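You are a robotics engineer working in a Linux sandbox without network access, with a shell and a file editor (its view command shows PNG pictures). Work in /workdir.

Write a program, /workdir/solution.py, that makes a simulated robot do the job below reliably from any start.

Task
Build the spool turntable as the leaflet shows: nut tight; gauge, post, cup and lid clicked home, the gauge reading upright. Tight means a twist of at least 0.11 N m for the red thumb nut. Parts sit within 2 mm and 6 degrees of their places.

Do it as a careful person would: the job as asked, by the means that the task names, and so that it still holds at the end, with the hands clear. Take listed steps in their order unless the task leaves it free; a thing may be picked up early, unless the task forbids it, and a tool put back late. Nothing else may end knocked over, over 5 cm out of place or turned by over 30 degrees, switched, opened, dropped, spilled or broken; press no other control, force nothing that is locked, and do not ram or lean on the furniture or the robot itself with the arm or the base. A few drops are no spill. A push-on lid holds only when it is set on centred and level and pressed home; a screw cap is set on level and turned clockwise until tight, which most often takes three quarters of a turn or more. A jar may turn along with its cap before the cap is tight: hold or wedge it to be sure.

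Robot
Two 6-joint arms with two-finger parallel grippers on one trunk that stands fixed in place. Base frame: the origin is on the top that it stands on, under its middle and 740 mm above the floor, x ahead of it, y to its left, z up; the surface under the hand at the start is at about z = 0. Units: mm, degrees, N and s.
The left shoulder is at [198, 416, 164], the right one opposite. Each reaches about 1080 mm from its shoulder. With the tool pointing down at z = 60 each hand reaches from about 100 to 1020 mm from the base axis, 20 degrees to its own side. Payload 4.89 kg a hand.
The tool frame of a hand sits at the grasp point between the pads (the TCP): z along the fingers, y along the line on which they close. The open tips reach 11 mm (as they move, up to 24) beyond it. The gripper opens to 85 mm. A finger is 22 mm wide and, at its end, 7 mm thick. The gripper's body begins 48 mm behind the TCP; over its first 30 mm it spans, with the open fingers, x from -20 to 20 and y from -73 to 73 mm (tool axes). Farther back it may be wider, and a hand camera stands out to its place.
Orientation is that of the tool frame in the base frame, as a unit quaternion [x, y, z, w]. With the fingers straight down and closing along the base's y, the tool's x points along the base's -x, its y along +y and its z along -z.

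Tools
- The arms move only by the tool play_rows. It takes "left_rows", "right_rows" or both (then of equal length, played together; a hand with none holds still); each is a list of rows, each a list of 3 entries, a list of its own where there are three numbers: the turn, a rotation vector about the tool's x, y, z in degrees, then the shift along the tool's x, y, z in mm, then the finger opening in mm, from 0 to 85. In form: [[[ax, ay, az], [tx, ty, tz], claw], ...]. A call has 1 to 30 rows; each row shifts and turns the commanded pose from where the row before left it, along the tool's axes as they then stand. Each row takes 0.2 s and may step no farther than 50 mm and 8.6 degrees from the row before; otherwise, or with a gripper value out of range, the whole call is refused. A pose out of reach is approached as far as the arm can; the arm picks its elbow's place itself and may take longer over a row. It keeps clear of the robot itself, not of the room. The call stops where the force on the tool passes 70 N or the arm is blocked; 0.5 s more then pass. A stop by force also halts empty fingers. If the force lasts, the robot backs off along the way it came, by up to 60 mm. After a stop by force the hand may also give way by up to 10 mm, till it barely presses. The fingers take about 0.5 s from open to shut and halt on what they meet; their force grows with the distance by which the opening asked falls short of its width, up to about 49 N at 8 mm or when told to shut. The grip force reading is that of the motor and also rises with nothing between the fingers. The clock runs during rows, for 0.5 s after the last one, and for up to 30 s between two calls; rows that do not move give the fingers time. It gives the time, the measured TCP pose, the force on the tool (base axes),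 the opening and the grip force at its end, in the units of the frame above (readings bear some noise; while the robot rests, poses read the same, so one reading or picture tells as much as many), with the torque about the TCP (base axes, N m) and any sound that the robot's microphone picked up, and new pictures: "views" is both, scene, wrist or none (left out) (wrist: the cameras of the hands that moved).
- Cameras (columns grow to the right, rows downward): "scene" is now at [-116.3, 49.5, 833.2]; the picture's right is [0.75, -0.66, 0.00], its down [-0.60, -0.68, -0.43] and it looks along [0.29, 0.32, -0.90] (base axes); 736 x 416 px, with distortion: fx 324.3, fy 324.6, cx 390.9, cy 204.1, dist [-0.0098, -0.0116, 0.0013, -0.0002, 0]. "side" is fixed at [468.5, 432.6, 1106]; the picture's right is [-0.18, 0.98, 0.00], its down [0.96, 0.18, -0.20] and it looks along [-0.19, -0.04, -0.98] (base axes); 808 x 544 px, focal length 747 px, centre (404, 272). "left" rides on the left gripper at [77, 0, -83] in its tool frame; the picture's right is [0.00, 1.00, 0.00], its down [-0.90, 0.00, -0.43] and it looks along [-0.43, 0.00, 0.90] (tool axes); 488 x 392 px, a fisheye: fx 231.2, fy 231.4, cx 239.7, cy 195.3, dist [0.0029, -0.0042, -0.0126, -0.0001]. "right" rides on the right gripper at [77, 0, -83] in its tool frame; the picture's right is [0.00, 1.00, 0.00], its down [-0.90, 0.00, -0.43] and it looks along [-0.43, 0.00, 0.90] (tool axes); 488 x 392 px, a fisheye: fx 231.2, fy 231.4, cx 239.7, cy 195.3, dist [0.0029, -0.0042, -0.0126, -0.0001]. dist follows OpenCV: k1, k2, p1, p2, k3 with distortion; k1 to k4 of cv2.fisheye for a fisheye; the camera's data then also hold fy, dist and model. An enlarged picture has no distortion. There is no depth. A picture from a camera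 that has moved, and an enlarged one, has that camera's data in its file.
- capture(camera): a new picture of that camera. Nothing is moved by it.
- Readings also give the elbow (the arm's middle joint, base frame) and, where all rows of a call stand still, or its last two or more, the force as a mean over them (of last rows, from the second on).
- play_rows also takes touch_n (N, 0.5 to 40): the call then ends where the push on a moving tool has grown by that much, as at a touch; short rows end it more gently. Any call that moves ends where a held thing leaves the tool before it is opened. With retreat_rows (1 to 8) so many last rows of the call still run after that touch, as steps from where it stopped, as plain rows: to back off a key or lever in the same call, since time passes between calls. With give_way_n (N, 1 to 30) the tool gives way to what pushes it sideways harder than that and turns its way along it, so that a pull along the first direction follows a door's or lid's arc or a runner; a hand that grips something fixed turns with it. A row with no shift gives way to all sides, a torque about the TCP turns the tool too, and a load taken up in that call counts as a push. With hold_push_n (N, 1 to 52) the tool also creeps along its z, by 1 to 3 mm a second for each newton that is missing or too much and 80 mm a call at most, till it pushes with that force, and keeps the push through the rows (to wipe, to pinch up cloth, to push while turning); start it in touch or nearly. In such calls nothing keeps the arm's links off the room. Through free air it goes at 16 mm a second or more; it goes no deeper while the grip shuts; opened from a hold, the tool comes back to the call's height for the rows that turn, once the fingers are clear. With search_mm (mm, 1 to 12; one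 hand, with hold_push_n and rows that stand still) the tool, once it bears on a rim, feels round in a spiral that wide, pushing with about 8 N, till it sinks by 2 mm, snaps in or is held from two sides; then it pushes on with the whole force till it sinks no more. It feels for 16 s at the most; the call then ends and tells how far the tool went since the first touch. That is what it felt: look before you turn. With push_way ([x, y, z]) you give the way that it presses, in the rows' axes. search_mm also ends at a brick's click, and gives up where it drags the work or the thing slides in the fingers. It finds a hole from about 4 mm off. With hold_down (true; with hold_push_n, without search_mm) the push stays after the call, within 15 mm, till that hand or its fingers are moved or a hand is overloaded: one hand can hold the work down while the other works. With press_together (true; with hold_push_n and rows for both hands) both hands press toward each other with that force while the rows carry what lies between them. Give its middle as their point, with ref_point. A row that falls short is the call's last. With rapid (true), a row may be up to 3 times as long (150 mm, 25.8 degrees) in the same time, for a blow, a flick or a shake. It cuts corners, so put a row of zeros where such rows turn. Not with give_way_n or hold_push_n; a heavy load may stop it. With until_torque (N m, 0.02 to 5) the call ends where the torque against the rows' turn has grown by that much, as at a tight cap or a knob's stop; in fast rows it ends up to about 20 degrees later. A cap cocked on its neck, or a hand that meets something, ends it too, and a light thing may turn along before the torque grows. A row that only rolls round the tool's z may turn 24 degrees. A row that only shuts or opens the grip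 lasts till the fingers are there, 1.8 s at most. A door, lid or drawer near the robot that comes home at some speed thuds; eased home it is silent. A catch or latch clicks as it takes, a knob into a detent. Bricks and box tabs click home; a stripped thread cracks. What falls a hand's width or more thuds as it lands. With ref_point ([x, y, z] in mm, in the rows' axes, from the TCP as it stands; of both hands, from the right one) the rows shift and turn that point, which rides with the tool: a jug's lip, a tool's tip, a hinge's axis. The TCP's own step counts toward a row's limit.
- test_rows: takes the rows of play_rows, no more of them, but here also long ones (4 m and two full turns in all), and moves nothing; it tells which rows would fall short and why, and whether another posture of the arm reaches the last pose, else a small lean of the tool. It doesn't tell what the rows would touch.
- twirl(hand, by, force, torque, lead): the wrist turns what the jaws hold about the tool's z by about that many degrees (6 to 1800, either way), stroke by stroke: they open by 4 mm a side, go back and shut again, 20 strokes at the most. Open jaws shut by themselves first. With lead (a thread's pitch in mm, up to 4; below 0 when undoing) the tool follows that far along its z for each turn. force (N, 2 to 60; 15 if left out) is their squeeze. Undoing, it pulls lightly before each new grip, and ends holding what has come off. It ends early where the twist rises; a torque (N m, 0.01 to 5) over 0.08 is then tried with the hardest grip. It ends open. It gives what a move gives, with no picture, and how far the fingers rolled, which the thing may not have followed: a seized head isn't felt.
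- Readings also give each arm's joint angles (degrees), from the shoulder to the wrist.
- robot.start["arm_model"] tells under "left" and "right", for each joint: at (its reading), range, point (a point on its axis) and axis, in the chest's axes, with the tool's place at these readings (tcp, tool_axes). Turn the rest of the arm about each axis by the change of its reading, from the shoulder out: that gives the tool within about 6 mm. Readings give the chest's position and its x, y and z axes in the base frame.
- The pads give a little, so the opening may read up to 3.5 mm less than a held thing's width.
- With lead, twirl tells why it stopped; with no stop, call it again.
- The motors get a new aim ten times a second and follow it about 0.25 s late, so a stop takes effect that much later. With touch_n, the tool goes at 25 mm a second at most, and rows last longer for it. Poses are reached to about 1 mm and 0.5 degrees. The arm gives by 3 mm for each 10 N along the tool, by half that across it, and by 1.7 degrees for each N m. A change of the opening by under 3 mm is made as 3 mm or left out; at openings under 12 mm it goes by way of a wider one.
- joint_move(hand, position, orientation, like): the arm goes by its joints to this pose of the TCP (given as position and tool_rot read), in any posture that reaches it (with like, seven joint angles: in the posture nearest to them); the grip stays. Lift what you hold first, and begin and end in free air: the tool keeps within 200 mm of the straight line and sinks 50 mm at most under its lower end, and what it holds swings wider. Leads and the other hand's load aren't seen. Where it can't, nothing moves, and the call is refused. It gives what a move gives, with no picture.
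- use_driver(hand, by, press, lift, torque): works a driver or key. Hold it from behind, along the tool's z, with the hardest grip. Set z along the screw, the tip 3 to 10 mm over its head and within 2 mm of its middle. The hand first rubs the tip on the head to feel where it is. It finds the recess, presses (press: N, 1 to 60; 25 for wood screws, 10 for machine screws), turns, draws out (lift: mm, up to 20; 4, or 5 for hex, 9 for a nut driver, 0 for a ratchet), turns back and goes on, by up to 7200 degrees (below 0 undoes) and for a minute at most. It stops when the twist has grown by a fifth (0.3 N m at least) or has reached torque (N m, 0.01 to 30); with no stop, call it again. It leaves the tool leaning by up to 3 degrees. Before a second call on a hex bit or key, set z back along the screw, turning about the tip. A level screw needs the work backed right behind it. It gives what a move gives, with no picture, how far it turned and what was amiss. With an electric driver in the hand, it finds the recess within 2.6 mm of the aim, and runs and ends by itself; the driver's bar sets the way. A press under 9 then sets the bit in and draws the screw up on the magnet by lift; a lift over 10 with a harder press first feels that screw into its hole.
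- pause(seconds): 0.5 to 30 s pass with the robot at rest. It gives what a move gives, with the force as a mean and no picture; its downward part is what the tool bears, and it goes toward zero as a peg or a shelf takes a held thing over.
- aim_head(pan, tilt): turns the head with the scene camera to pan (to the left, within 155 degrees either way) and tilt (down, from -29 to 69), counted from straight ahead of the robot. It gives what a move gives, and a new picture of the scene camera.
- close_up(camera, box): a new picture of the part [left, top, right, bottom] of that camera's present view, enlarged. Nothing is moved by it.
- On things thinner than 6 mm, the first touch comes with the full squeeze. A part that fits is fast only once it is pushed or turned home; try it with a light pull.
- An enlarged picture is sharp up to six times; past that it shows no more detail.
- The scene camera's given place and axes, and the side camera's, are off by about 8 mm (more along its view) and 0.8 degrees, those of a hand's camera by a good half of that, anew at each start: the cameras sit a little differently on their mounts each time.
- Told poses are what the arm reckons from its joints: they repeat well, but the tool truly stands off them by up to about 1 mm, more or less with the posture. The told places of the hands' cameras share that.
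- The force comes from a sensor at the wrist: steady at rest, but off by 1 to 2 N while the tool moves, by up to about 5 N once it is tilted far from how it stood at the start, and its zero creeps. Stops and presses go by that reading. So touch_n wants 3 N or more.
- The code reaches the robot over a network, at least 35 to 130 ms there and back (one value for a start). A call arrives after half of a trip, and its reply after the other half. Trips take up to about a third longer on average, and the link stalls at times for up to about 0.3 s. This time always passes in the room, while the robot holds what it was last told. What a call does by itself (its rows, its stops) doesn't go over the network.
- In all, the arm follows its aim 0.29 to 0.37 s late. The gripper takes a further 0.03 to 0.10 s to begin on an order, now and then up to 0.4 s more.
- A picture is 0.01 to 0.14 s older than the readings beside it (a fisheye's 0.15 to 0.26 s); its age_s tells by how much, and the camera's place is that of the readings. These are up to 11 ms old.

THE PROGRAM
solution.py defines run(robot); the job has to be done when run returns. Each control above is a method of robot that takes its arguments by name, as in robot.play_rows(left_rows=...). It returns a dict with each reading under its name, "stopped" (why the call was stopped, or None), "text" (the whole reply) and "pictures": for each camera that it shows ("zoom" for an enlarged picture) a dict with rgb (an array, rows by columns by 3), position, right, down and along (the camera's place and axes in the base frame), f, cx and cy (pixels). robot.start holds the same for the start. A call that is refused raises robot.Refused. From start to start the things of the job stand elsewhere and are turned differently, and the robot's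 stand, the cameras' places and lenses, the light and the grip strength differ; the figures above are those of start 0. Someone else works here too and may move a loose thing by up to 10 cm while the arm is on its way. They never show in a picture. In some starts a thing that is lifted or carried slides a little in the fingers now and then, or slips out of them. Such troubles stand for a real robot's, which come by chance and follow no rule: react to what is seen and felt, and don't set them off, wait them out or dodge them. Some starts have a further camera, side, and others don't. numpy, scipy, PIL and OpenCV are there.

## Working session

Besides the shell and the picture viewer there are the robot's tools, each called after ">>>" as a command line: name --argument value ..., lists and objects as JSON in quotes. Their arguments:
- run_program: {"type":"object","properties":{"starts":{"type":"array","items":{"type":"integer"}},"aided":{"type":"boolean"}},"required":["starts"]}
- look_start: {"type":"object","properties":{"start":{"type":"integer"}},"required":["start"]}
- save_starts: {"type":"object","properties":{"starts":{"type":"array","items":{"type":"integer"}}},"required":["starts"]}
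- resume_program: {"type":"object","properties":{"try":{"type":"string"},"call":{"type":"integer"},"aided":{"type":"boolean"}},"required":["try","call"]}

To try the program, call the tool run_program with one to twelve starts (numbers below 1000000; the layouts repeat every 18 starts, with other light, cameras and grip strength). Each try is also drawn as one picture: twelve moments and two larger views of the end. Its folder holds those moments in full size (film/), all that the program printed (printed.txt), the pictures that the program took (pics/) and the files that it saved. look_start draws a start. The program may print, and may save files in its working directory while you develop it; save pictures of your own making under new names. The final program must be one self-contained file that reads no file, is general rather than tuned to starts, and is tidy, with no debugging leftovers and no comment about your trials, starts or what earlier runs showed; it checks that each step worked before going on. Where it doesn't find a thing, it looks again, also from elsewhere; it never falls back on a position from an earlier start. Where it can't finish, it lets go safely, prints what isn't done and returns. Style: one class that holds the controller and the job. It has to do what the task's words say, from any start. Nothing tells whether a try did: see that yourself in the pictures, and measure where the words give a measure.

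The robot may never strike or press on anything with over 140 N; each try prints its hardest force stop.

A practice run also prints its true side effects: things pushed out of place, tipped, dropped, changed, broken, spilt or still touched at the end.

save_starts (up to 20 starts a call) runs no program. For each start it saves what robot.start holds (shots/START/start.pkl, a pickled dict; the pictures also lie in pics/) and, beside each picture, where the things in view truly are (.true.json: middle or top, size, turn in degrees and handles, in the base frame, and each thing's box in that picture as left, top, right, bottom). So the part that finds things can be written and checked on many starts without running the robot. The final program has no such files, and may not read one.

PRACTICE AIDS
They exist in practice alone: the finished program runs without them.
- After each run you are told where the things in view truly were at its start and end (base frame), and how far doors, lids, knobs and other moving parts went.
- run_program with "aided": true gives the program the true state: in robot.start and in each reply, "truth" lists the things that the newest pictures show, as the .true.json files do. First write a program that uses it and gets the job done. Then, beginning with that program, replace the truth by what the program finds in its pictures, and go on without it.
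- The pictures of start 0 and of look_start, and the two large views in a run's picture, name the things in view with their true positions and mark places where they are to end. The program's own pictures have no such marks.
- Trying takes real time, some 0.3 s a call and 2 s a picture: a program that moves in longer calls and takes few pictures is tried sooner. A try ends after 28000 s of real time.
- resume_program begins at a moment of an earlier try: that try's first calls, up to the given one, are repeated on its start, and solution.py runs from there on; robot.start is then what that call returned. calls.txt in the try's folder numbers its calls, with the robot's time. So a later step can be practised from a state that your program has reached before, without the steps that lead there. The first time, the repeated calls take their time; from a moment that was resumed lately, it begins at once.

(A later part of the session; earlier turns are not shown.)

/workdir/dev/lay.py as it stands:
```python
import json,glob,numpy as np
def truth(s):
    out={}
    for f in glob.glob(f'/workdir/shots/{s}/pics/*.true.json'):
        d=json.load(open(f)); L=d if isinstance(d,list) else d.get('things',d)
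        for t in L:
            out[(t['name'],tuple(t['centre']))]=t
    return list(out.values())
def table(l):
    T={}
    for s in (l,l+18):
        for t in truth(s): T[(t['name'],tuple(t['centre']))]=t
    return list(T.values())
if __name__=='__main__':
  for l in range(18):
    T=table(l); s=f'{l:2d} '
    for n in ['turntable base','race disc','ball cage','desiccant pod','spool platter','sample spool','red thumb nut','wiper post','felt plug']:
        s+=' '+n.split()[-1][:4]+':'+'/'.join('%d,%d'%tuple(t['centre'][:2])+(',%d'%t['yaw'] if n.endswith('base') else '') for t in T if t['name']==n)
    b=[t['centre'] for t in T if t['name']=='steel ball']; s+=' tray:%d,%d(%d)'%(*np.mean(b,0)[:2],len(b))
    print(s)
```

```bash
cd /workdir/dev; cat p3_find.py
```

```text
    def known(self, kind):
        return next((item for item in self.things if item.kind == kind), None)

    def fit_on_table(self, view, subjects, shift, swing=0.0):
        """Matches things that stand upright, within a shift and a turn."""
        first = subjects[0]
        if first.kind in ("cage", "gauge") and first.on is None:
            self.match(view, subjects, ON_TABLE, (shift, shift))
            first.rot, shift, swing = turn([0, 0, read_heading(view, first)]), 1.5, 7
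        if swing and first.shape.repeat:
            return self.match(view, subjects, ON_TABLE_TURNING, (shift, shift, swing))
        return self.match(view, subjects, ON_TABLE, (shift, shift))

    def has_room(self, item):
        """Whether a thing could stand where it seems to, beside the known ones."""
        inner = min(item.shape.plate.half) if item.shape.reach > 60 else item.shape.reach
        points = np.vstack([ring(item.pos, share * inner, 1, 8)[0] for share in (0.1, 0.7)])
        return all(gaps(other, points).min() > 0 for other in self.things)

    def spot(self, subjects, views, around, reach):
        """Moves a thing, with all it carries, to its best sighting round a point.
        Returns whether there is a good one."""
        first = subjects[0]
        guesses = [(suits, place, view) for view in views
                   for suits, place in likely_places(view, first.kind, around, reach)
                   if self.has_room(place)]
        best, least = None, 0.3
        for suits, place, view in sorted(guesses, key=lambda guess: -guess[0])[:10]:
            for half_turn in (0, 180) if first.kind == "base" else (0,):
                copies = [Record(**vars(item)) for item in subjects]
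                move_together(copies, place.pos - first.pos,
                              turn([0, 0, half_turn]) @ place.rot @ first.rot.T)
                score = self.fit_on_table(view, copies, 12, 7)
                score *= self.colour_share(view, copies) * np.sqrt(suits)
                if score > least and self.has_room(copies[0]):
                    best, least = copies[0], score
        self.note('spot', first.kind, least, best.pos if best else None)
        if best:
            move_together(subjects, best.pos - first.pos, best.rot @ first.rot.T)
        return best is not None

    def overlook(self, hand, places):
        """Pictures from above the places, each given as x, y and the tool's yaw."""
        self.bring_in(hand)
        views = []
        for x, y, yaw in places:
            self.travel(hand, np.array([x, y, 285.0]), stance(yaw), 85, lowest=285)
            views.append(self.look(hand))
        return views

    def take_stock(self, views, kinds):
        """Adds the things of these kinds that the views show; returns the kinds not found."""
        missing = []
        for kind in kinds:
            item = thing(kind, np.zeros(3))
            around, reach = ((560, 450), 260) if kind == "leaflet" else ((300, 440), 480)
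            if self.spot([item], views, around, reach):
                self.things.append(item)
            else:
                missing.append(kind)
        return missing

    def search(self, hand, kinds, views=()):
        """Finds things of these kinds in the views, or else from further lookouts."""
        missing = self.take_stock(views, kinds) if views else kinds
        for each in sorted(SIDES, key=lambda name: name != hand):
            for places in (LOOKOUTS[each][3:], LOOKOUTS[each][:3]):
                if missing:
                    missing = self.take_stock(self.overlook(each, places), missing)
        if missing:
            raise RuntimeError("not found: " + ", ".join(missing))

    def find_again(self, hand, item):
        """Finds a thing that is no longer where it was, with all that it carries."""
        subjects = self.group(item)
        self.things = [other for other in self.things if all(other is not each for each in subjects)]
        try:
            for each in sorted(SIDES, key=lambda name: name != hand):
                for place in sorted(LOOKOUTS[each], key=lambda at: hypot(*(item.pos[:2] - at[:2]))):
                    if self.spot(subjects, self.overlook(each, [place]), item.pos, 240):
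                        return
            raise RuntimeError(f"the {item.kind} is not to be seen")
        finally:
            self.things += subjects

    def survey(self):
        """Calibrates both cameras and finds the whole kit."""
        views = []
        for hand, kind in (("right", "gauge"), ("left", "cage")):
            views += self.overlook(hand, LOOKOUTS[hand][:3])
            del self.things[len(FIXTURES):]
            self.take_stock(views, ["leaflet"])
            self.search(hand, [kind], views)
            for tries_left in (2, 1, 0):
                self.bring_in(hand)
                if self.calibrate(hand, self.known(kind)):
                    break
                if not tries_left:
                    raise RuntimeError(f"the {hand} camera could not be calibrated")
                self.find_again(hand, self.known(kind))
            for view in views[-3:]:
                view.pos = view.pos - self.table[hand] * UP
                mount_view(view, self.mount[hand])
        del self.things[len(FIXTURES):]
        self.search("left", KIT, views)
        tray = self.known("tray")
        for seat in TRAY_SEATS:
            ball = thing("ball", tray.pos + tray.rot @ (*seat, tray.shape.plate.top))
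            ball.on = tray
            self.things.append(ball)

    def vantage(self, hand, point, swing, pitch, distance):
        """The nearest pose to a wished one that looks along the tool at a point."""
        facing = degrees(atan2(point[1] - 420 * SIDES[hand], point[0] - 60))
        points = hand_points(85)
        changes = product((0, 15, -15, 30, -30, 50, -50), (0, -10, 10, -20, -30), (0, 25, 60))
        for more_swing, more_pitch, further in sorted(changes, key=lambda c: np.abs(c) @ (1, 2.5, 0.6)):
            rot = stance(facing + swing + more_swing, pitch + more_pitch)
            pos = point - (distance + further) * rot[:, 2]
            swept = points @ rot.T + pos
            sight_line = np.linspace(pos + rot @ CAMERA_AT, point + 25 * UP, 12)
            if (wrist_roll(hand, pos, rot) is not None and swept[:, 2].min() > TALLEST
                    and self.room(swept).min() > 25 and self.room(sight_line).min() > 15):
                return pos, rot
        raise RuntimeError(f"the {hand} hand cannot get a view")

    def calibrate(self, hand, mark):
        """Finds how the camera sits on the hand, and the table's height, from several
        views of one part. Returns whether all the views agree."""
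        views, start, guess = [], mark.pos.copy(), np.zeros(11)
        spread = np.array([5, 5, 5, 0.5, 0.5, 0.5, 50, 50, 1.0, 200, 0.3])

        def misses(view, guess):
            mount_view(view, guess[:6])
            local, pixels, normals = view.seen
            points = (1 + guess[10] / 100) * local @ turn([0, 0, guess[9]]).T + start + guess[6:9]
            across = ((pixels - project(view, points)) * normals).sum(1)
            return across * np.linalg.norm(start - view.eye) / view.focal[0]

        for wish in CALIBRATION_VIEWS:
            pos, rot = self.vantage(hand, start + mark.shape.top * UP, *wish)
            self.travel(hand, pos, rot, 85, lowest=TALLEST + 25)
            view = self.look(hand, mark.pos + mark.shape.top / 2 * UP, mark.shape.reach + 18)
            if not views:
                self.fit_on_table(view, [mark], 16)
                guess[9] = heading(mark.rot)
            self.match(view, [mark], IN_SPACE, (10, 10, 14))
            score = self.match(view, [mark], IN_SPACE_TURNING, (1.5, 1.5, 4, 3))
            self.note('calibrate', score, mark.pos, heading(mark.rot))
            if score < 0.5:
                break
            view.seen = ((view.seen[0] - mark.pos) @ mark.rot, *view.seen[1:])
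            views.append(view)
            for scale in (5, 1, 0.3, 0.15):
                now, *nudged = (np.concatenate([misses(view, guess + nudge) for view in views])
                                for nudge in np.vstack([np.zeros(11), np.eye(11) / 100]))
                slopes = np.vstack([100 * (now - np.array(nudged)).T, np.diag(0.3 / spread)])
                guess += robust_step(slopes, np.r_[now, -0.3 * guess / spread], scale, np.zeros(11))
            self.mount[hand] = guess[:6].copy()
            mark.pos, mark.rot = start + guess[6:9], turn([0, 0, guess[9]])
        mark.pos[2] = 0.0
        errors = [np.median(np.abs(misses(view, guess))) for view in views]
        self.note('mount', guess, np.array(errors))
        if len(views) < len(CALIBRATION_VIEWS) or max(errors) > 0.4:
            self.mount[hand] = np.zeros(6)
            return False
        self.table[hand] = guess[8]
        self.aim[hand] = (self.aim[hand][0] - guess[8] * UP, self.aim[hand][1])
        return True

    def note(self, *words):
        pass
```

```bash
cd /workdir/dev; cat p4_job.py; cat t_rec.py t_run.py build.sh resume.py
```

```text
    # ----------------------------------------------------------------------- planning

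    def effort(self, hand, pos, rot, opening, rise, ignore=()):
        """How awkward it is to come straight down to a pose: infinite if it is out of
        reach or the hand would touch something, else more the less room there is."""
        rolls = [wrist_roll(hand, pos + height * UP, rot) for height in (0, rise)]
        if None in rolls:
            return np.inf
        points = hand_points(opening) @ rot.T + pos
        exact, raised = self.room(np.array([points, points + 9 * UP]), ignore).min(1)
        if exact < 0.4:
            return np.inf
        return 20 / min(raised, 10) + abs(rolls[0]) / 90 + 2 * (not well_in_reach(hand, pos, rot))

    def mounted(self, kind):
        return next((item for item in self.group(self.known("base")) if item.kind == kind), None)

    def loose(self, kind):
        """The part of this kind that is to be mounted next."""
        base = self.known("base")
        parts = [item for item in self.things if item.kind == kind and item.on is not base]
        return min(parts, key=lambda item: np.linalg.norm(item.pos - base.pos))

    def goal(self, step):
        """Where the foot of a step's part is to end."""
        support = self.mounted(step.support)
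        return np.array([*(support.pos + support.rot @ (*step.site, 0))[:2], step.seat])

    def seating(self, step, grip):
        """The easiest tool pose that seats a part held in this grip, and its effort."""
        goal, form = self.goal(step), grip.part.shape
        poses = []
        for yaw in range(0, 360, form.repeat or 15):
            if step.kind == "ball":
                centre = grip.pos + BALL_RADIUS * grip.rot[:, 2]
                for pitch in PITCHES:
                    rot = stance(yaw, pitch)
                    pos = goal + BALL_RADIUS * UP - rot @ centre
                    lowest = (hand_points(form.grip[0]) @ rot[2]).min() + pos[2]
                    poses.append((pos + max(0, step.entry + 1.5 - lowest) * UP, rot))
            else:
                rot = self.known("base").rot @ turn([0, 0, yaw]) @ grip.rot.T
                poses.append((goal - rot @ grip.pos, rot))
        efforts = [self.effort(step.hand, pos, rot, form.grip[0] + RELEASE, step.hover - step.seat,
                               [grip.part]) + abs(pitch_of(rot)) / 15 for pos, rot in poses]
        return min(efforts), poses[int(np.argmin(efforts))]

    def plan(self, step, part):
        """The yaw and pitch at which a part is most easily both picked up and seated."""
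        best, least = None, np.inf
        for pitch in (0,) if step.kind == "nut" else PITCHES:
            seatings = {}
            for yaw in range(0, 360, 15):
                pos, rot = grip_pose(part, yaw, pitch)
                effort = abs(pitch) / 15 + self.effort(
                    step.hand, pos, rot, part.shape.grip[0] + APPROACH, TALLEST, [part])
                if effort < least:
                    key = yaw % (part.shape.repeat or 15)
                    if key not in seatings:
                        seatings[key] = self.seating(step, grip_on(step.hand, part, pos, rot))[0]
                    if effort + seatings[key] < least:
                        best, least = (yaw, pitch), effort + seatings[key]
        self.note('plan', step.kind, best, float(least))
        return best

    def workplace(self, steps):
        """The smallest shift of the base, over free table, that brings the steps in reach."""
        base = self.known("base")
        subjects = self.group(base)
        rim = np.vstack([line((*first, 6), (*second, 6), 8)[0] for first, second in
                         zip(BASE_CORNERS, np.roll(BASE_CORNERS, 1, 0))]) @ base.rot.T + base.pos
        others = [item for item in self.things if all(item is not each for each in subjects)]
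        shifts = [np.array([x, y, 0.0]) for x, y in product(range(-160, 161, 8), repeat=2)]

        def gap(shift):
            return min(gaps(item, rim + shift - [0, 0, 4]).min() for item in others)

        for wanted, shift in sorted(product((20, 3), shifts),
                                    key=lambda each: np.linalg.norm(each[1]) - 1.5 * each[0]):
            if (gap(shift) > wanted
                    and all(in_reach(step, base.pos + shift, base.rot, 16) for step in steps)
                    and all(gap(share * shift) > min(3, gap(0 * shift) - 1)
                            for share in np.linspace(0, 1, 8))):
                return shift
        raise RuntimeError("there is no free place for the base within reach")

    # ----------------------------------------------------------------------- handling

    def close_look(self, hand, item, margin):
        """An enlarged picture that takes in a part and a margin round it."""
        middle = item.pos + item.shape.top / 2 * item.rot[:, 2]
        return self.look(hand, middle, hypot(item.shape.reach, item.shape.top / 2) + margin)

    def sight(self, hand, part, shift):
        """Matches a standing part in a close picture; returns whether it is there."""
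        before = part.pos, part.rot
        score = self.fit_on_table(self.close_look(hand, part, shift + 4), [part], shift)
        self.note('sight', part.kind, score, part.pos - before[0], heading(part.rot))
        if score < 0.45:
            part.pos, part.rot = before
        return score >= 0.45

    def sight_base(self, hand, shift, swing):
        """Matches the base with all that is on it; returns whether it is there."""
        subjects = self.group(self.known("base"))
        before = subjects[0].pos, subjects[0].rot
        score = self.fit_on_table(self.look(hand), subjects, shift, swing)
        self.note('base', score, subjects[0].pos - before[0], subjects[0].pos, heading(subjects[0].rot))
        if score < 0.3:
            move_together(subjects, before[0] - subjects[0].pos, before[1] @ subjects[0].rot.T)
        return score >= 0.3

    def locate_base(self, hand):
        """Goes to where the whole base is in plain view and finds just where it stands."""
        for _ in range(3):
            base = self.known("base")
            self.bring_in(hand)
            self.travel(hand, *self.vantage(hand, base.pos + 40 * UP, 0, -15, 110), 85, TALLEST + 45)
            if self.sight_base(hand, 10, 5):
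                return
            self.find_again(hand, base)
        raise RuntimeError("the base cannot be made out")

    def grasp(self, hand, part, pos, rot):
        """Comes down on a part from just above it and closes the fingers."""
        self.glide(hand, [(np.array([*pos[:2], self.aim[hand][0][2] - 6]), rot)])
        if self.play(hand, [(pos, rot)], pace=4, rest=2, touch_n=6):
            raise RuntimeError(f"the fingers met something on their way to the {part.kind}")
        self.set_fingers(hand, 0)
        self.play(hand, [], rest=2)
        width = self.state[hand + "_width"]
        self.note('grip', part.kind, width, np.array(self.state[hand + "_ft_force"]), self.pose(hand)[0] - pos)
        if not -6 < width - part.shape.grip[0] < 2:
            raise RuntimeError(f"the fingers did not close on the {part.kind}")

    def shift_base(self, steps):
        """Slides the base, by its stud or platter, to where the steps are in reach."""
        base, shift = self.known("base"), self.workplace(steps)
        best, least = None, np.inf
        for hand, yaw, pitch in product(SIDES, range(0, 360, 15), (20, *PITCHES)):
            handle = self.mounted("platter") or thing("stud", base.pos + base.rot @ (*STUD, 0))
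            pos, rot = grip_pose(handle, yaw, pitch)
            if well_in_reach(hand, pos + shift, rot):
                effort = abs(pitch) / 15 + 3 * (hand != steps[0].hand) + self.effort(
                    hand, pos, rot, handle.shape.grip[0] + 20, 50, [handle])
                if effort < least:
                    best, least = (hand, yaw, pitch), effort
        self.note('shift', shift, best, float(least))
        if best is None:
            raise RuntimeError("the base is out of reach")
        hand = best[0]
        self.locate_base(hand)
        for _ in range(2):
            handle = self.mounted("platter") or thing("stud", base.pos + base.rot @ (*STUD, 0))
            pos, rot = grip_pose(handle, *best[1:])
            self.travel(hand, pos + 45 * UP, rot, handle.shape.grip[0] + 20, TALLEST + 25)
        if not self.sight_base(hand, 4, 2):
            raise RuntimeError("the base was moved")
        self.grasp(hand, handle, pos, rot)
        stopped = self.play(hand, [(pos + shift, rot)], pace=5, rest=2, touch_n=25)
        move_together(self.group(base), (self.pose(hand)[0] - pos) * [1, 1, 0], np.eye(3))
        self.note('shifted', stopped, np.array(self.state[hand + "_ft_force"]))
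        self.set_fingers(hand, handle.shape.grip[0] + 20)
        self.glide(hand, [(self.aim[hand][0] + 45 * UP, rot)], 15)

    def pick(self, step, part):
        """Grips a part and measures how it lies in the hand."""
        hand, (width, low) = step.hand, part.shape.grip
        for _ in range(4):
            choice = self.plan(step, part)
            if choice is None:
                raise RuntimeError(f"no way to grip the {part.kind}")
            pos, rot = grip_pose(part, *choice)
            self.travel(hand, pos + (part.shape.top - low + 16) * UP, rot, width + APPROACH, TALLEST + 25)
            expected = heading(part.rot)
            if not self.sight(hand, part, 7):
                self.find_again(hand, part.on or part)
            elif abs(wrap(heading(part.rot) - expected, part.shape.repeat or 1)) < 10:
                break
        else:
            raise RuntimeError(f"the {part.kind} was not where it seemed to be")
        self.grasp(hand, part, *grip_pose(part, *choice))
        self.sight(hand, part, 2.5)
        part.on, self.held = None, grip_on(hand, part, *self.pose(hand))
        self.note('held', self.held.pos)
        self.check_grip()

    def check_grip(self):
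        """Looks at the part in the hand and takes account of any slide in the fingers."""
        grip = self.held
        part = grip.part
        pos, rot = self.pose(grip.hand)
        part.pos, part.rot = pos + rot @ grip.pos, rot @ grip.rot
        view = self.close_look(grip.hand, part, 6)
        before = part.pos
        ways = np.zeros((4, 6))
        ways[:3, :3], ways[3, 3:] = view.rot.T, view.rot[:, 1]
        score = self.match(view, [part], ways, (3, 1, 4, 4))
        self.note('in hand', score, (part.pos - before) @ view.rot, turn_between(view.rot @ grip.rot, part.rot))

    def take_aim(self, step):
        """Carries the part to just short of its site and measures where that is."""
        hand, reach = step.hand, self.held.part.shape.reach
        effort, (pos, rot) = self.seating(step, self.held)
        if effort == np.inf:
            raise RuntimeError(f"no way to seat the {step.kind}")
        hover = pos + (step.hover - step.seat) * UP
        back = turn([0, 0, heading(rot)])[:, 0]
        points = self.carried_points(hand) @ rot.T
        stops = [hover + distance * back + rise * UP for distance in (reach + 30, reach + 15, 15, 0)
                 for rise in (0, 15, 30)]
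        self.travel(hand, next((stop for stop in stops if well_in_reach(hand, stop, rot)
                                and self.room(points + stop, [self.held.part]).min() > CLEARANCE), hover), rot)
        self.check_grip()
        goal = self.goal(step)
        if not self.sight_base(hand, 4, 2):
            raise RuntimeError("the base was moved")
        support = self.mounted(step.support)
        view = self.look(hand, self.goal(step) + (step.entry - step.seat) * UP,
                         32 if support.shape.reach < 30 or step.support == "base" else 60)
        before = support.pos
        subjects = self.group(support)
        score = self.fit_on_table(view, subjects, 2, 4 if step.support == "cage" else 0)
        self.note('support', score, (support.pos - before) @ view.rot)
        return pos + self.goal(step) - goal, rot

    def press(self, hand, force, **options):
        """Pushes straight down with a force; returns whether something snapped in."""
        down = -self.aim[hand][1][2]
        self.play(hand, [], rest=10, hold_push_n=force, push_way=down.tolist(), **options)
        self.aim[hand] = self.pose(hand)
        return "snap" in self.state["text"]

    def place(self, step):
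        """Carries the held part to its site, seats it and lets go."""
        hand, grip, base = step.hand, self.held, self.known("base")
        part = grip.part
        pos, rot = self.take_aim(step)
        depth = step.entry - step.seat

        def left():
            return self.pose(hand)[0][2] - pos[2]

        self.travel(hand, pos + (step.hover - step.seat) * UP, rot)
        self.note('over', self.pose(hand)[0] - pos)
        stopped = self.play(hand, [(pos - UP, rot)], pace=2.5, rest=2, touch_n=5)
        self.note('lowered', stopped, self.pose(hand)[0] - pos, np.array(self.state[hand + "_ft_force"]))
        if step.kind != "nut" and left() > 1.5:
            self.press(hand, 12)
            self.note('pressed', self.pose(hand)[0] - pos, np.array(self.state[hand + "_ft_force"]))
            if left() > depth - 1.5:
                self.press(hand, 12, search_mm=3)
                self.note('searched', self.pose(hand)[0] - pos, np.array(self.state[hand + "_ft_force"]))
        if step.clicks or (step.kind != "nut" and left() > 1.5):
            snapped = self.press(hand, 46 if step.clicks else 30)
            self.note('pressed hard', snapped, self.pose(hand)[0] - pos, np.array(self.state[hand + "_ft_force"]))
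        if step.kind == "nut":
            for _ in range(3):
                self.call("twirl", hand=hand, by=1800, force=30, torque=0.18, lead=1.0)
                self.aim[hand] = self.pose(hand)
                self.note('twirl', self.pose(hand)[0] - pos)
        self.set_fingers(hand, part.shape.grip[0] + RELEASE)
        part.pos, part.on, self.held = self.goal(step), base, None
        part.rot = base.rot
        here, rot = self.aim[hand]
        self.glide(hand, [(here + (part.shape.top + 10) * UP, rot)], 15)
        self.sight_base(hand, 4, 2)
        before = part.pos
        score = self.match(self.close_look(hand, part, 8), [part], IN_SPACE, (3, 3, 4))
        self.note('placed', score, part.pos - before)
        part.pos = before

    def build(self, first=0):
        for number, step in enumerate(STEPS[first:], first):
            self.snap(number)
            if not number or step.hand != STEPS[number - 1].hand:
                self.locate_base(step.hand)
            base = self.known("base")
            ahead = list(takewhile(lambda each: each.hand == step.hand, STEPS[number:]))
            if not all(in_reach(each, base.pos, base.rot) for each in ahead):
                self.shift_base(STEPS[number:])
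                self.locate_base(step.hand)
            self.pick(step, self.loose(step.kind))
            self.place(step)
        self.park("right")


import pickle, copy, time
np.set_printoptions(precision=2, suppress=True, linewidth=200)
VIEWS = []
_look = TurntableBuilder.look
def look(self, hand, at=None, radius=0.0):
    v = _look(self, hand, at, radius)
    VIEWS.append(dict(hand=hand, pos=v.pos.copy(), rot=v.rot, opening=v.opening, focal=v.focal, dist=v.dist, centre=v.centre,
                      png=cv2.imencode('.png', v.rgb)[1], mount=self.mount[hand].copy(), table=self.table[hand], at=None if at is None else np.array(at), tag=getattr(self, 'tag', ''), t=self.state['time_s'],
                      things=[(t.kind, t.pos.copy(), t.rot.copy(), t.on.kind if t.on else None, bool(self.held and self.held.part is t)) for t in self.things]))
    return v
TurntableBuilder.look = look
def dump():
    pickle.dump(VIEWS, open('views.pkl', 'wb'))
    open('log.txt', 'w').write('\n'.join(LOG))
LOG = []
COUNT = [0]
class Spy:
    def __init__(self, robot): self.r = robot; self.start = robot.start; self.Refused = robot.Refused
    def __getattr__(self, name):
        def f(**k):
            COUNT[0] += 1
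            r = getattr(self.r, name)(**k)
            h = 'left' if 'left_rows' in k or k.get('hand') == 'left' or k.get('camera') == 'left' else 'right'
            o = {a: (b if not a.endswith('rows') else f'{len(b)} rows, claw {b[-1][2]:.1f}') for a, b in k.items()}
            if name == 'test_rows': LOG.append(f"#{COUNT[0]} test {o} {r['text'][:200]}")
            elif h + '_position' in r and name not in ('capture', 'close_up'):
                LOG.append(f"#{COUNT[0]} {r['time_s']} {name} {o} -> {r[h + '_position']} F{r[h + '_ft_force']} T{r[h + '_wrist_torque']} w{r[h + '_width']} g{r[h + '_gripper_force']} q{r[h + '_joint angles']} stop={r['stopped']} "
                           + ' | '.join(l for l in r['text'].split('\n') if not l.startswith(('left_', 'right_', 'time_s', 'chest', 'head pan')))[:600]
                           + (' TRUTH ' + ' '.join(f"{t['name']}{t['centre']}y{t['yaw']}t{t['tilt']}" for t in r['truth']) if r.get('truth') else ''))
            else: LOG.append(f"#{COUNT[0]} {name}")
            return r
        return f
_init = TurntableBuilder.__init__
TurntableBuilder.__init__ = lambda self, robot: _init(self, Spy(robot))
def note(self, *words):
    text = ' '.join([f"#{COUNT[0]} {self.state['time_s']:.0f}s"] + [str(np.round(w, 2) if isinstance(w, (float, np.ndarray)) else w) for w in words])
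    LOG.append('   NOTE ' + text)
TurntableBuilder.note = note

SNAPS = {}
def snap(self, number):
    d = {k: v for k, v in vars(self).items() if k not in ('robot', 'state')}
    d['lens'] = {h: {k: (v if k != 'rgb' else np.zeros(v.shape[:2] + (0,))) for k, v in l.items()} for h, l in self.lens.items()}
    for t in self.things: t.shape = None
    SNAPS[number] = (COUNT[0], pickle.dumps(d))
    for t in self.things: t.shape = SHAPES[t.kind]
    self.note('STEP', number, STEPS[number].kind if number < len(STEPS) else '')
TurntableBuilder.snap = snap
RESUME = None
def run(robot):
    try:
        if RESUME:
            import base64
            b = TurntableBuilder.__new__(TurntableBuilder)
            vars(b).update(pickle.loads(base64.b64decode(RESUME[2]))); b.robot, b.state = Spy(robot), robot.start
            COUNT[0] = RESUME[1]
            for t in b.things: t.shape = SHAPES[t.kind]
            b.build(RESUME[0])
        else:
            b = TurntableBuilder(robot)
            b.survey()
            b.build()
    except Exception as e:
        import traceback; LOG.append(traceback.format_exc()); print('FAILED', repr(e)[:200])
    finally:
        dump(); pickle.dump(SNAPS, open('snaps.pkl', 'wb'))
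#!/bin/bash
# usage: build.sh [tail files]
cd /workdir/dev; cat p[0-9]_*.py > /workdir/dev/sol.py; cat sol.py "$@" > /workdir/solution.py; python3 -m py_compile /workdir/solution.py
# usage: resume.py RUN STEP  -> builds solution.py that resumes at that step; prints the call number
import sys,pickle,base64,subprocess
c,blob=pickle.load(open(f'/workdir/runs/{sys.argv[1]}/snaps.pkl','rb'))[int(sys.argv[2])]
open('/tmp/t_res.py','w').write(f"\nRESUME = ({int(sys.argv[2])}, {c}, {base64.b64encode(blob)!r})\n")
subprocess.run(['/workdir/dev/build.sh','t_rec.py','t_run.py',*sys.argv[3:],'/tmp/t_res.py']); print('call',c)
```

```bash
cd /workdir/dev; cat lg.py vw.py sv.py pl.py; ls /workdir/runs; ls /workdir/runs/021_start11
```

```text
# usage: lg.py RUN [from_step [to_step]] [-a]  : notes (and all calls with -a)
import sys,re,glob
a=[x for x in sys.argv[1:] if not x.startswith('-')]; allc='-a' in sys.argv
lo=int(a[1]) if len(a)>1 else -1; hi=int(a[2]) if len(a)>2 else (lo if len(a)>1 else 99); cur=-1
for l in open(glob.glob(f'/workdir/runs/{a[0]}*')[0]+'/log.txt'):
    m=re.search(r'STEP (\d+)',l)
    if m: cur=int(m.group(1))
    if not lo<=cur<=hi: continue
    if l.startswith('   NOTE'):
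        if ' spot ' in l and '-s' not in sys.argv and cur<0: continue
        print(re.sub(r'\(.*?as far along as the tool got','touch',re.sub(r' +',' ',l[8:].rstrip())))
    elif not l.startswith('#'): print(l.rstrip()[:200])
    elif allc and ' test ' not in l and ('capture' not in l and 'close_up' not in l):
        l=re.sub(r' q\[.*?\]','',l) if '-q' not in sys.argv else l
        l=re.sub(r'(left|right) joints allow.*?\]','',l); l=l.replace('the force on the tool changed by as much as was asked; the commanded pose now lies on the row\'s line, as far along as the tool got','touch')
        print(re.sub(r"[{}']|_rows|play| rows|stop=None",'',l.rstrip())[:420])
# usage: vw.py RUN i,j,k [cols] [size] [-r]: montage of recorded views with the model as it stood *after* (next view's world)
from off import *
D=load(sys.argv[1]+'*'); idx=eval('['+sys.argv[2]+']'); b=builder(); ims=[]
a=[x for x in sys.argv[3:] if not x.startswith('-')]
for i in idx:
    v=view(D[i]); b.things=world(D[min(i+1,len(D)-1) if '-n' in sys.argv else i])
    ims.append(draw(b,v,[] if '-r' in sys.argv else [t for t in b.things if t.kind!='leaflet'],1))
print(len(D),[(i,D[i]['t']) for i in idx])
mont(ims,int(a[0]) if a else 3,size=int(a[1]) if len(a)>1 else 400,labels=idx,rot=False)
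# usage: sv.py RUN t0 t1 [cols size]: zoom views between two times (with the next view's model)
from off import *
D=load(sys.argv[1]+'*'); T=eval(sys.argv[2]); b=builder(); ims=[]; lab=[]
a=[x for x in sys.argv[3:] if not x.startswith('-')]
for i,d in enumerate(D):
    if any(t0<=d['t']<=t1 for t0,t1 in T) and (d['dist'] is None or '-f' in sys.argv):
        v=view(d); b.things=world(D[min(i+1,len(D)-1)] if i+1<len(D) and D[i+1]['t']==d['t'] else d)
        ims.append(draw(b,v,[] if '-r' in sys.argv else [t for t in b.things if t.kind not in('leaflet','column','mast')],1)); lab.append(f"{i} t{d['t']:.0f}")
mont(ims,int(a[0]) if a else 4,size=int(a[1]) if len(a)>1 else 360,labels=lab,rot=False); print(lab)
from off import *
from lay import table
N={'turntable base':'base','race disc':'race','ball cage':'cage','desiccant pod':'pod','spool platter':'platter','sample spool':'spool','red thumb nut':'nut','wiper post':'post','felt plug':'felt'}
def layout(l):
    b=builder()
    for t in table(l):
        k=N.get(t['name'])
        if k and not any(np.linalg.norm(u.pos[:2]-t['centre'][:2])<5 for u in b.things): b.things.append(thing(k,[*t['centre'][:2],0],turn([0,0,t['yaw']])))
    return b
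if __name__=='__main__':
  for l in range(18):
    b=layout(l); base=b.known('base'); t0=time.time()
    bad=[s.kind for s in STEPS if not in_reach(s,base.pos,base.rot)]
    try: sh=b.workplace(STEPS[11:]) if bad else None
    except RuntimeError as e: sh=e
    print(l,base.pos[:2],bad,sh,'%.1fs'%(time.time()-t0))
002_start0
003_start0
004_start0
005_start0
006_start0
007_start0
009_start13
010_start0
010_start31
011_start0
012_start0
013_start0
014_start1
015_start0
016_start10
016_start11
016_start16
016_start17
016_start3
016_start4
017_start3
018_start3
019_start3
020_start11
020_start4
020_start7
020_start9
021_start11
021_start7
021_start9
calls.txt
film
film.png
log.txt
pics
printed.txt
snaps.pkl
solution.py
views.pkl
```

```bash
cd /workdir/dev; python3 lg.py 021_start11 12 13 -a | cut -c1-420
```

```text
#426 737s STEP 12 nut
#426 737s plan nut (60, 0) 4.06
#428 744.6  right: 30, claw 34.0 -> [154.2, 105.8, 51.3] F[-0.1, 0.2, 1.1] T[-0.03, -0.04, 0.0] w34.0 g0.1 
#429 745.6  right: 1, claw 34.0 -> [154.2, 105.9, 51.4] F[0.0, 0.5, 1.0] T[-0.07, -0.02, 0.0] w34.0 g0.0 
#430 747.1  right: 4, claw 34.0 -> [156.3, 105.5, 53.6] F[0.6, 0.3, 0.1] T[-0.03, 0.07, -0.02] w34.0 g0.0 
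#431 747s sight nut 0.78 [1.25 0.96 0. ] -0.0
#432 748.9  right: 4, claw 34.0 -> [158.4, 106.5, 47.6] F[0.1, 0.4, 0.6] T[-0.06, 0.0, 0.0] w34.0 g0.1 
#433 751.4  right: 8, claw 34.0, touch_n: 6 -> [158.3, 106.2, 26.8] F[-0.4, 0.6, 0.6] T[-0.09, -0.07, -0.02] w34.0 g0.1 
#434 752.9  right: 3, claw 0.0 -> [158.1, 106.3, 26.9] F[-0.7, 0.9, 1.0] T[-0.13, -0.12, -0.01] w21.9 g39.1 
#435 754.1  right: 2, claw 0.0 -> [158.2, 106.3, 26.9] F[-0.9, 0.6, 0.6] T[-0.09, -0.15, -0.01] w21.9 g38.8 
#435 754s grip nut 21.9 [-0.9 0.6 0.6] [0.32 0.17 0.11]
#436 754s sight nut 0.59 [-0.07 -0.2 0. ] -0.0
#436 754s held [ 0.44 0.29 26.71]
#437 754s in hand 0.66 [-1.49 -0.02 1.64] [ 0.63 -0.37 0. ]
#439 762.1  right: 30, claw 0.0 -> [251.9, 422.8, 96.4] F[0.0, -0.6, 0.5] T[0.09, -0.02, -0.02] w21.9 g38.5 
#440 763.6  right: 4, claw 0.0 -> [251.8, 422.8, 96.3] F[0.3, -0.2, 0.7] T[0.02, 0.01, -0.03] w21.9 g38.9 
#441 765.2  right: 4, claw 0.0 -> [249.9, 424.1, 99.6] F[0.7, 0.4, 0.5] T[-0.05, 0.06, -0.01] w21.9 g38.5 
#442 765s in hand 0.67 [-2. 0.01 2.22] [ 0.75 -0.44 0. ]
#443 765s base 0.61 [0.05 0.02 0. ] [246.58 397.75 0. ] -97.09
#444 765s support 0.62 [-0.32 0.32 -0. ]
#446 768.2  right: 7, claw 0.0 -> [249.9, 424.1, 99.6] F[0.5, 0.0, 0.4] T[0.0, 0.06, -0.03] w21.9 g38.5 
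#446 768s over [ 0.07 0.71 22.5 ]
#447 770.4  right: 12, claw 0.0, touch_n: 5 -> [249.8, 424.0, 87.3] F[-0.1, 0.0, 0.3] T[-0.01, -0.04, 0.0] w21.9 g39.0 stop=stopped in row 8 (right hand): touch  | stopped in row 8 (right hand): touch
#447 770s lowered stopped in row 8 touch [-0.03 0.61 10.2 ] [-0.1 0. 0.3]
#448 790.7 twirl hand: right, by: 1800, force: 30, torque: 0.18, lead: 1.0 -> [250.0, 423.6, 83.7] F[0.1, 0.4, 1.1] T[-0.05, -0.05, -0.01] w5.3 g37.3 stop=the grip shut on nothing fingers rolled: 150.0 | strokes: 2 | stopped: the grip shut on nothing
#448 791s twirl [0.17 0.21 6.6 ]
#449 832.7 twirl hand: right, by: 1800, force: 30, torque: 0.18, lead: 1.0 -> [250.4, 423.3, 82.5] F[0.0, 0.1, 0.5] T[0.0, -0.04, -0.01] w12.8 g0.0 stop=it turns too hard, or the strokes slip, at about 0.11 N m fingers rolled: 204.0 | strokes: 5 | stopped: it turns too hard, or the strokes slip, at about 0.11 N m
#449 833s twirl [ 0.57 -0.09 5.4 ]
#450 860.6 twirl hand: right, by: 1800, force: 30, torque: 0.18, lead: 1.0 -> [250.2, 423.4, 81.7] F[-0.4, 0.3, 0.7] T[-0.03, -0.07, -0.01] w12.8 g0.0 stop=it turns too hard, or the strokes slip, at about 0.12 N m fingers rolled: 127.0 | strokes: 4 | stopped: it turns too hard, or the strokes slip, at about 0.12 N m
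#450 861s twirl [0.37 0.01 4.6 ]
#451 862.2  right: 3, claw 29.0 -> [250.2, 423.4, 81.7] F[-0.1, 0.3, 0.5] T[-0.04, -0.02, -0.01] w28.7 g0.0 
#452 864.0  right: 5, claw 29.0 -> [250.0, 423.5, 105.3] F[0.0, 0.7, 0.1] T[-0.09, -0.02, -0.02] w28.7 g0.0 
#453 864s base 0.55 [ 0.24 -0.23 0. ] [246.65 397.93 0. ] -97.51
#454 864s placed 0.1 [-0.09 0.67 -2.42]
#454 864s STEP 13 post
#454 864s plan post (60, 0) 4.05
#456 869.8  right: 20, claw 28.0 -> [296.5, 271.5, 87.5] F[0.0, 0.4, 0.8] T[-0.06, -0.01, 0.0] w28.7 g0.0 
#457 870s sight post 0.83 [-0.19 0.4 0. ] -0.0
#458 871.5  right: 4, claw 28.0 -> [296.6, 271.6, 81.3] F[-0.3, -0.3, 0.7] T[0.05, -0.05, 0.0] w28.7 g0.1 
#459 874.7  right: 12, claw 28.0, touch_n: 6 -> [296.2, 271.9, 45.9] F[-0.3, 0.4, 0.5] T[-0.07, -0.05, 0.0] w28.7 g0.1 
#460 876.3  right: 3, claw 0.0 -> [296.2, 271.9, 45.9] F[-0.1, 0.2, 0.6] T[-0.05, -0.03, 0.01] w15.6 g39.0 
#461 877.5  right: 2, claw 0.0 -> [296.2, 271.9, 45.9] F[0.2, 0.2, 0.5] T[-0.02, 0.01, -0.01] w15.6 g38.6 
#461 878s grip post 15.6 [0.2 0.2 0.5] [0.3 0.28 0.31]
#462 878s sight post 0.57 [-0.17 0.04 0. ] -0.0
#462 878s held [ 0.62 0.17 45.71]
#463 878s in hand 0.6 [-1.23 0.02 0.41] [ 0.92 -0.53 -0. ]
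#465 883.4  right: 22, claw 0.0 -> [289.5, 347.1, 84.9] F[0.3, 0.8, 0.3] T[-0.12, 0.02, -0.02] w15.6 g38.8 
#466 883s in hand 0.56 [-1.16 0.03 0.37] [ 0.87 -0.51 -0. ]
#467 883s base 0.67 [ 1.3 -0.09 0. ] [247.95 397.84 0. ] -96.55
#468 883s support 0.62 [-1.9 -0.27 -0. ]
#470 886.7  right: 9, claw 0.0 -> [278.6, 314.3, 85.0] F[0.2, 0.9, 0.6] T[-0.13, 0.02, -0.02] w15.6 g38.3 
#470 887s over [ 0.33 0.36 27.1 ]
#471 890.1  right: 14, claw 0.0, touch_n: 5 -> [278.5, 314.3, 59.2] F[0.7, 0.0, 1.4] T[0.0, 0.07, 0.01] w15.6 g38.0 stop=stopped in row 14 (right hand): touch  | stopped in row 14 (right hand): touch
#471 890s lowered stopped in row 14 touch [0.23 0.36 1.3 ] [0.7 0. 1.4]
#472 892.8  right: 10, claw 0.0, hold_push_n: 46, push_way: [0.000556477457658671, 0.0027743804183989864, 0.9999959965650529] -> [279.2, 315.5, 52.4] F[-4.9, -12.9, 47.7] T[-0.33, 0.15, -0.01] w15.6 g38.6   | heard: snap
#472 893s pressed hard True [ 0.93 1.56 -5.5 ] [ -4.9 -12.9 47.7]
#473 895.2  right: 3, claw 23.0 -> [279.2, 315.4, 52.3] F[-0.1, 0.0, 1.0] T[-0.01, -0.05, 0.0] w23.6 g0.1 
#474 897.4  right: 7, claw 23.0 -> [278.3, 314.7, 86.4] F[0.2, 0.4, 0.1] T[-0.06, 0.02, -0.02] w23.6 g0.0 
#475 899.2  right: 5, claw 23.0 -> [279.1, 315.4, 109.9] F[-0.3, -0.2, -0.1] T[0.03, -0.06, -0.02] w23.6 g0.1 
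#476 899s base 0.66 [-1.26 -1.16 0. ] [247.67 398.34 0. ] -96.54
#477 899s placed 0.76 [1.88 1.23 0.17]
```

```bash
cd /workdir/dev; grep -n "^#44[6-9]" ../runs/021_start11/log.txt | cut -c1-900; ls ../runs/021_start11/film; cat ../runs/021_start11/printed.txt | head -40; cat off.py mont.py lay.py; python3 sv.py 021_start11 "[(745,770)]" 3 420 -r
```

```text
676:#446 768.2 play_rows {'right_rows': '7 rows, claw 0.0'} -> [249.9, 424.1, 99.6] F[0.5, 0.0, 0.4] T[0.0, 0.06, -0.03] w21.9 g38.5 q[68.5, 59.4, 0.0, 36.3, 95.5, 90.3, 0.7] stop=None right joints allow a turn about the tool's z of: [170.0, -170.0]
678:#447 770.4 play_rows {'right_rows': '12 rows, claw 0.0', 'touch_n': 5} -> [249.8, 424.0, 87.3] F[-0.1, 0.0, 0.3] T[-0.01, -0.04, 0.0] w21.9 g39.0 q[68.5, 59.6, 0.0, 37.6, 97.0, 90.3, 0.7] stop=stopped in row 8 (right hand): the force on the tool changed by as much as was asked; the commanded pose now lies on the row's line, as far along as the tool got right joints allow a turn about the tool's z of: [170.0, -170.0] | stopped in row 8 (right hand): the force on the tool changed by as much as was asked; the commanded pose now lies on the row's line, as far along as the tool got
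680:#448 790.7 twirl {'hand': 'right', 'by': 1800, 'force': 30, 'torque': 0.18, 'lead': 1.0} -> [250.0, 423.6, 83.7] F[0.1, 0.4, 1.1] T[-0.05, -0.05, -0.01] w5.3 g37.3 q[68.5, 59.4, 0.0, 38.6, 98.1, 90.2, -29.3] stop=the grip shut on nothing fingers rolled: 150.0 | strokes: 2 | stopped: the grip shut on nothing
682:#449 832.7 twirl {'hand': 'right', 'by': 1800, 'force': 30, 'torque': 0.18, 'lead': 1.0} -> [250.4, 423.3, 82.5] F[0.0, 0.1, 0.5] T[0.0, -0.04, -0.01] w12.8 g0.0 q[68.5, 59.5, 0.0, 38.6, 98.1, 90.4, 36.2] stop=it turns too hard, or the strokes slip, at about 0.11 N m fingers rolled: 204.0 | strokes: 5 | stopped: it turns too hard, or the strokes slip, at about 0.11 N m
00_0s.png
01_41s.png
02_75s.png
03_120s.png
04_155s.png
05_220s.png
06_289s.png
07_413s.png
08_508s.png
09_703s.png
10_833s.png
11_951s.png
FAILED RuntimeError('the fingers did not close on the felt')
import sys,pickle,time,glob,re; sys.path.insert(0,'/workdir/dev')
from sol import *
import sol
from mont import mont
np.set_printoptions(precision=2,suppress=True,linewidth=220)
def builder():
    st=pickle.load(open('/workdir/shots/0/start.pkl','rb'))
    return TurntableBuilder(Record(start=st))
def view(d,mount=None):
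    v=Record(hand=d['hand'],pos=d['pos'].copy(),rot=d['rot'],opening=d['opening'],focal=d['focal'],dist=d['dist'],centre=d['centre'],field=None,colours=None,d=d)
    v.rgb=cv2.imdecode(d['png'],1); v.soft=np.sqrt(cv2.GaussianBlur(v.rgb.astype(np.float32),(0,0),0.8)+4)
    mount_view(v,d['mount'] if mount is None else mount); return v
def load(run): return pickle.load(open(glob.glob(f'/workdir/runs/{run}')[0]+'/views.pkl','rb'))
def world(d):
    T=[thing(k,p,r) for k,p,r,on,h in d['things']]
    for t,(k,p,r,on,h) in zip(T,d['things']):
        t.on=next((u for u in T if u.kind==on),None); t.isheld=h
    return T
def draw(b,v,subjects,scale=1,col=(255,0,255),im=None,gain=True):
    if im is None:
        im=v.rgb.astype('f4'); im=np.clip(im*(230/np.percentile(im,99.5) if gain else 1),0,255).astype('u1')
        im=cv2.resize(im,None,fx=scale,fy=scale,interpolation=cv2.INTER_CUBIC)
    for s in subjects:
        P,px,n,_=b.outline(v,[s],ON_TABLE)
        for u in (px+.5)*scale-.5: cv2.circle(im,(int(round(u[0])),int(round(u[1]))),0 if scale<1.5 else 1,col,-1)
    return im
def truth(run,when='start'):
    pass
import numpy as np, cv2
from PIL import Image
def mont(ims,cols,path='/tmp/a.png',size=488,labels=None,rot=True):
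    rows=(len(ims)+cols-1)//cols; W=np.zeros((rows*size,cols*size,3),np.uint8)
    for j,im in enumerate(ims):
        if rot: im=im[::-1,::-1]
        s=size/max(im.shape[:2]); im=cv2.resize(np.ascontiguousarray(im),None,fx=s,fy=s,interpolation=cv2.INTER_AREA if s<1 else cv2.INTER_CUBIC)[:size,:size].copy()
        if labels: cv2.putText(im,str(labels[j]),(4,14),cv2.FONT_HERSHEY_SIMPLEX,.45,(255,255,0),1)
        W[(j//cols)*size:(j//cols)*size+im.shape[0],(j%cols)*size:(j%cols)*size+im.shape[1]]=im
    Image.fromarray(W).save(path)
import json,glob,numpy as np
def truth(s):
    out={}
    for f in glob.glob(f'/workdir/shots/{s}/pics/*.true.json'):
        d=json.load(open(f)); L=d if isinstance(d,list) else d.get('things',d)
        for t in L:
            out[(t['name'],tuple(t['centre']))]=t
    return list(out.values())
def table(l):
    T={}
    for s in (l,l+18):
        for t in truth(s): T[(t['name'],tuple(t['centre']))]=t
    return list(T.values())
if __name__=='__main__':
  for l in range(18):
    T=table(l); s=f'{l:2d} '
    for n in ['turntable base','race disc','ball cage','desiccant pod','spool platter','sample spool','red thumb nut','wiper post','felt plug']:
        s+=' '+n.split()[-1][:4]+':'+'/'.join('%d,%d'%tuple(t['centre'][:2])+(',%d'%t['yaw'] if n.endswith('base') else '') for t in T if t['name']==n)
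    b=[t['centre'] for t in T if t['name']=='steel ball']; s+=' tray:%d,%d(%d)'%(*np.mean(b,0)[:2],len(b))
    print(s)
['123 t747', '124 t754', '125 t754', '126 t765', '128 t765']
```

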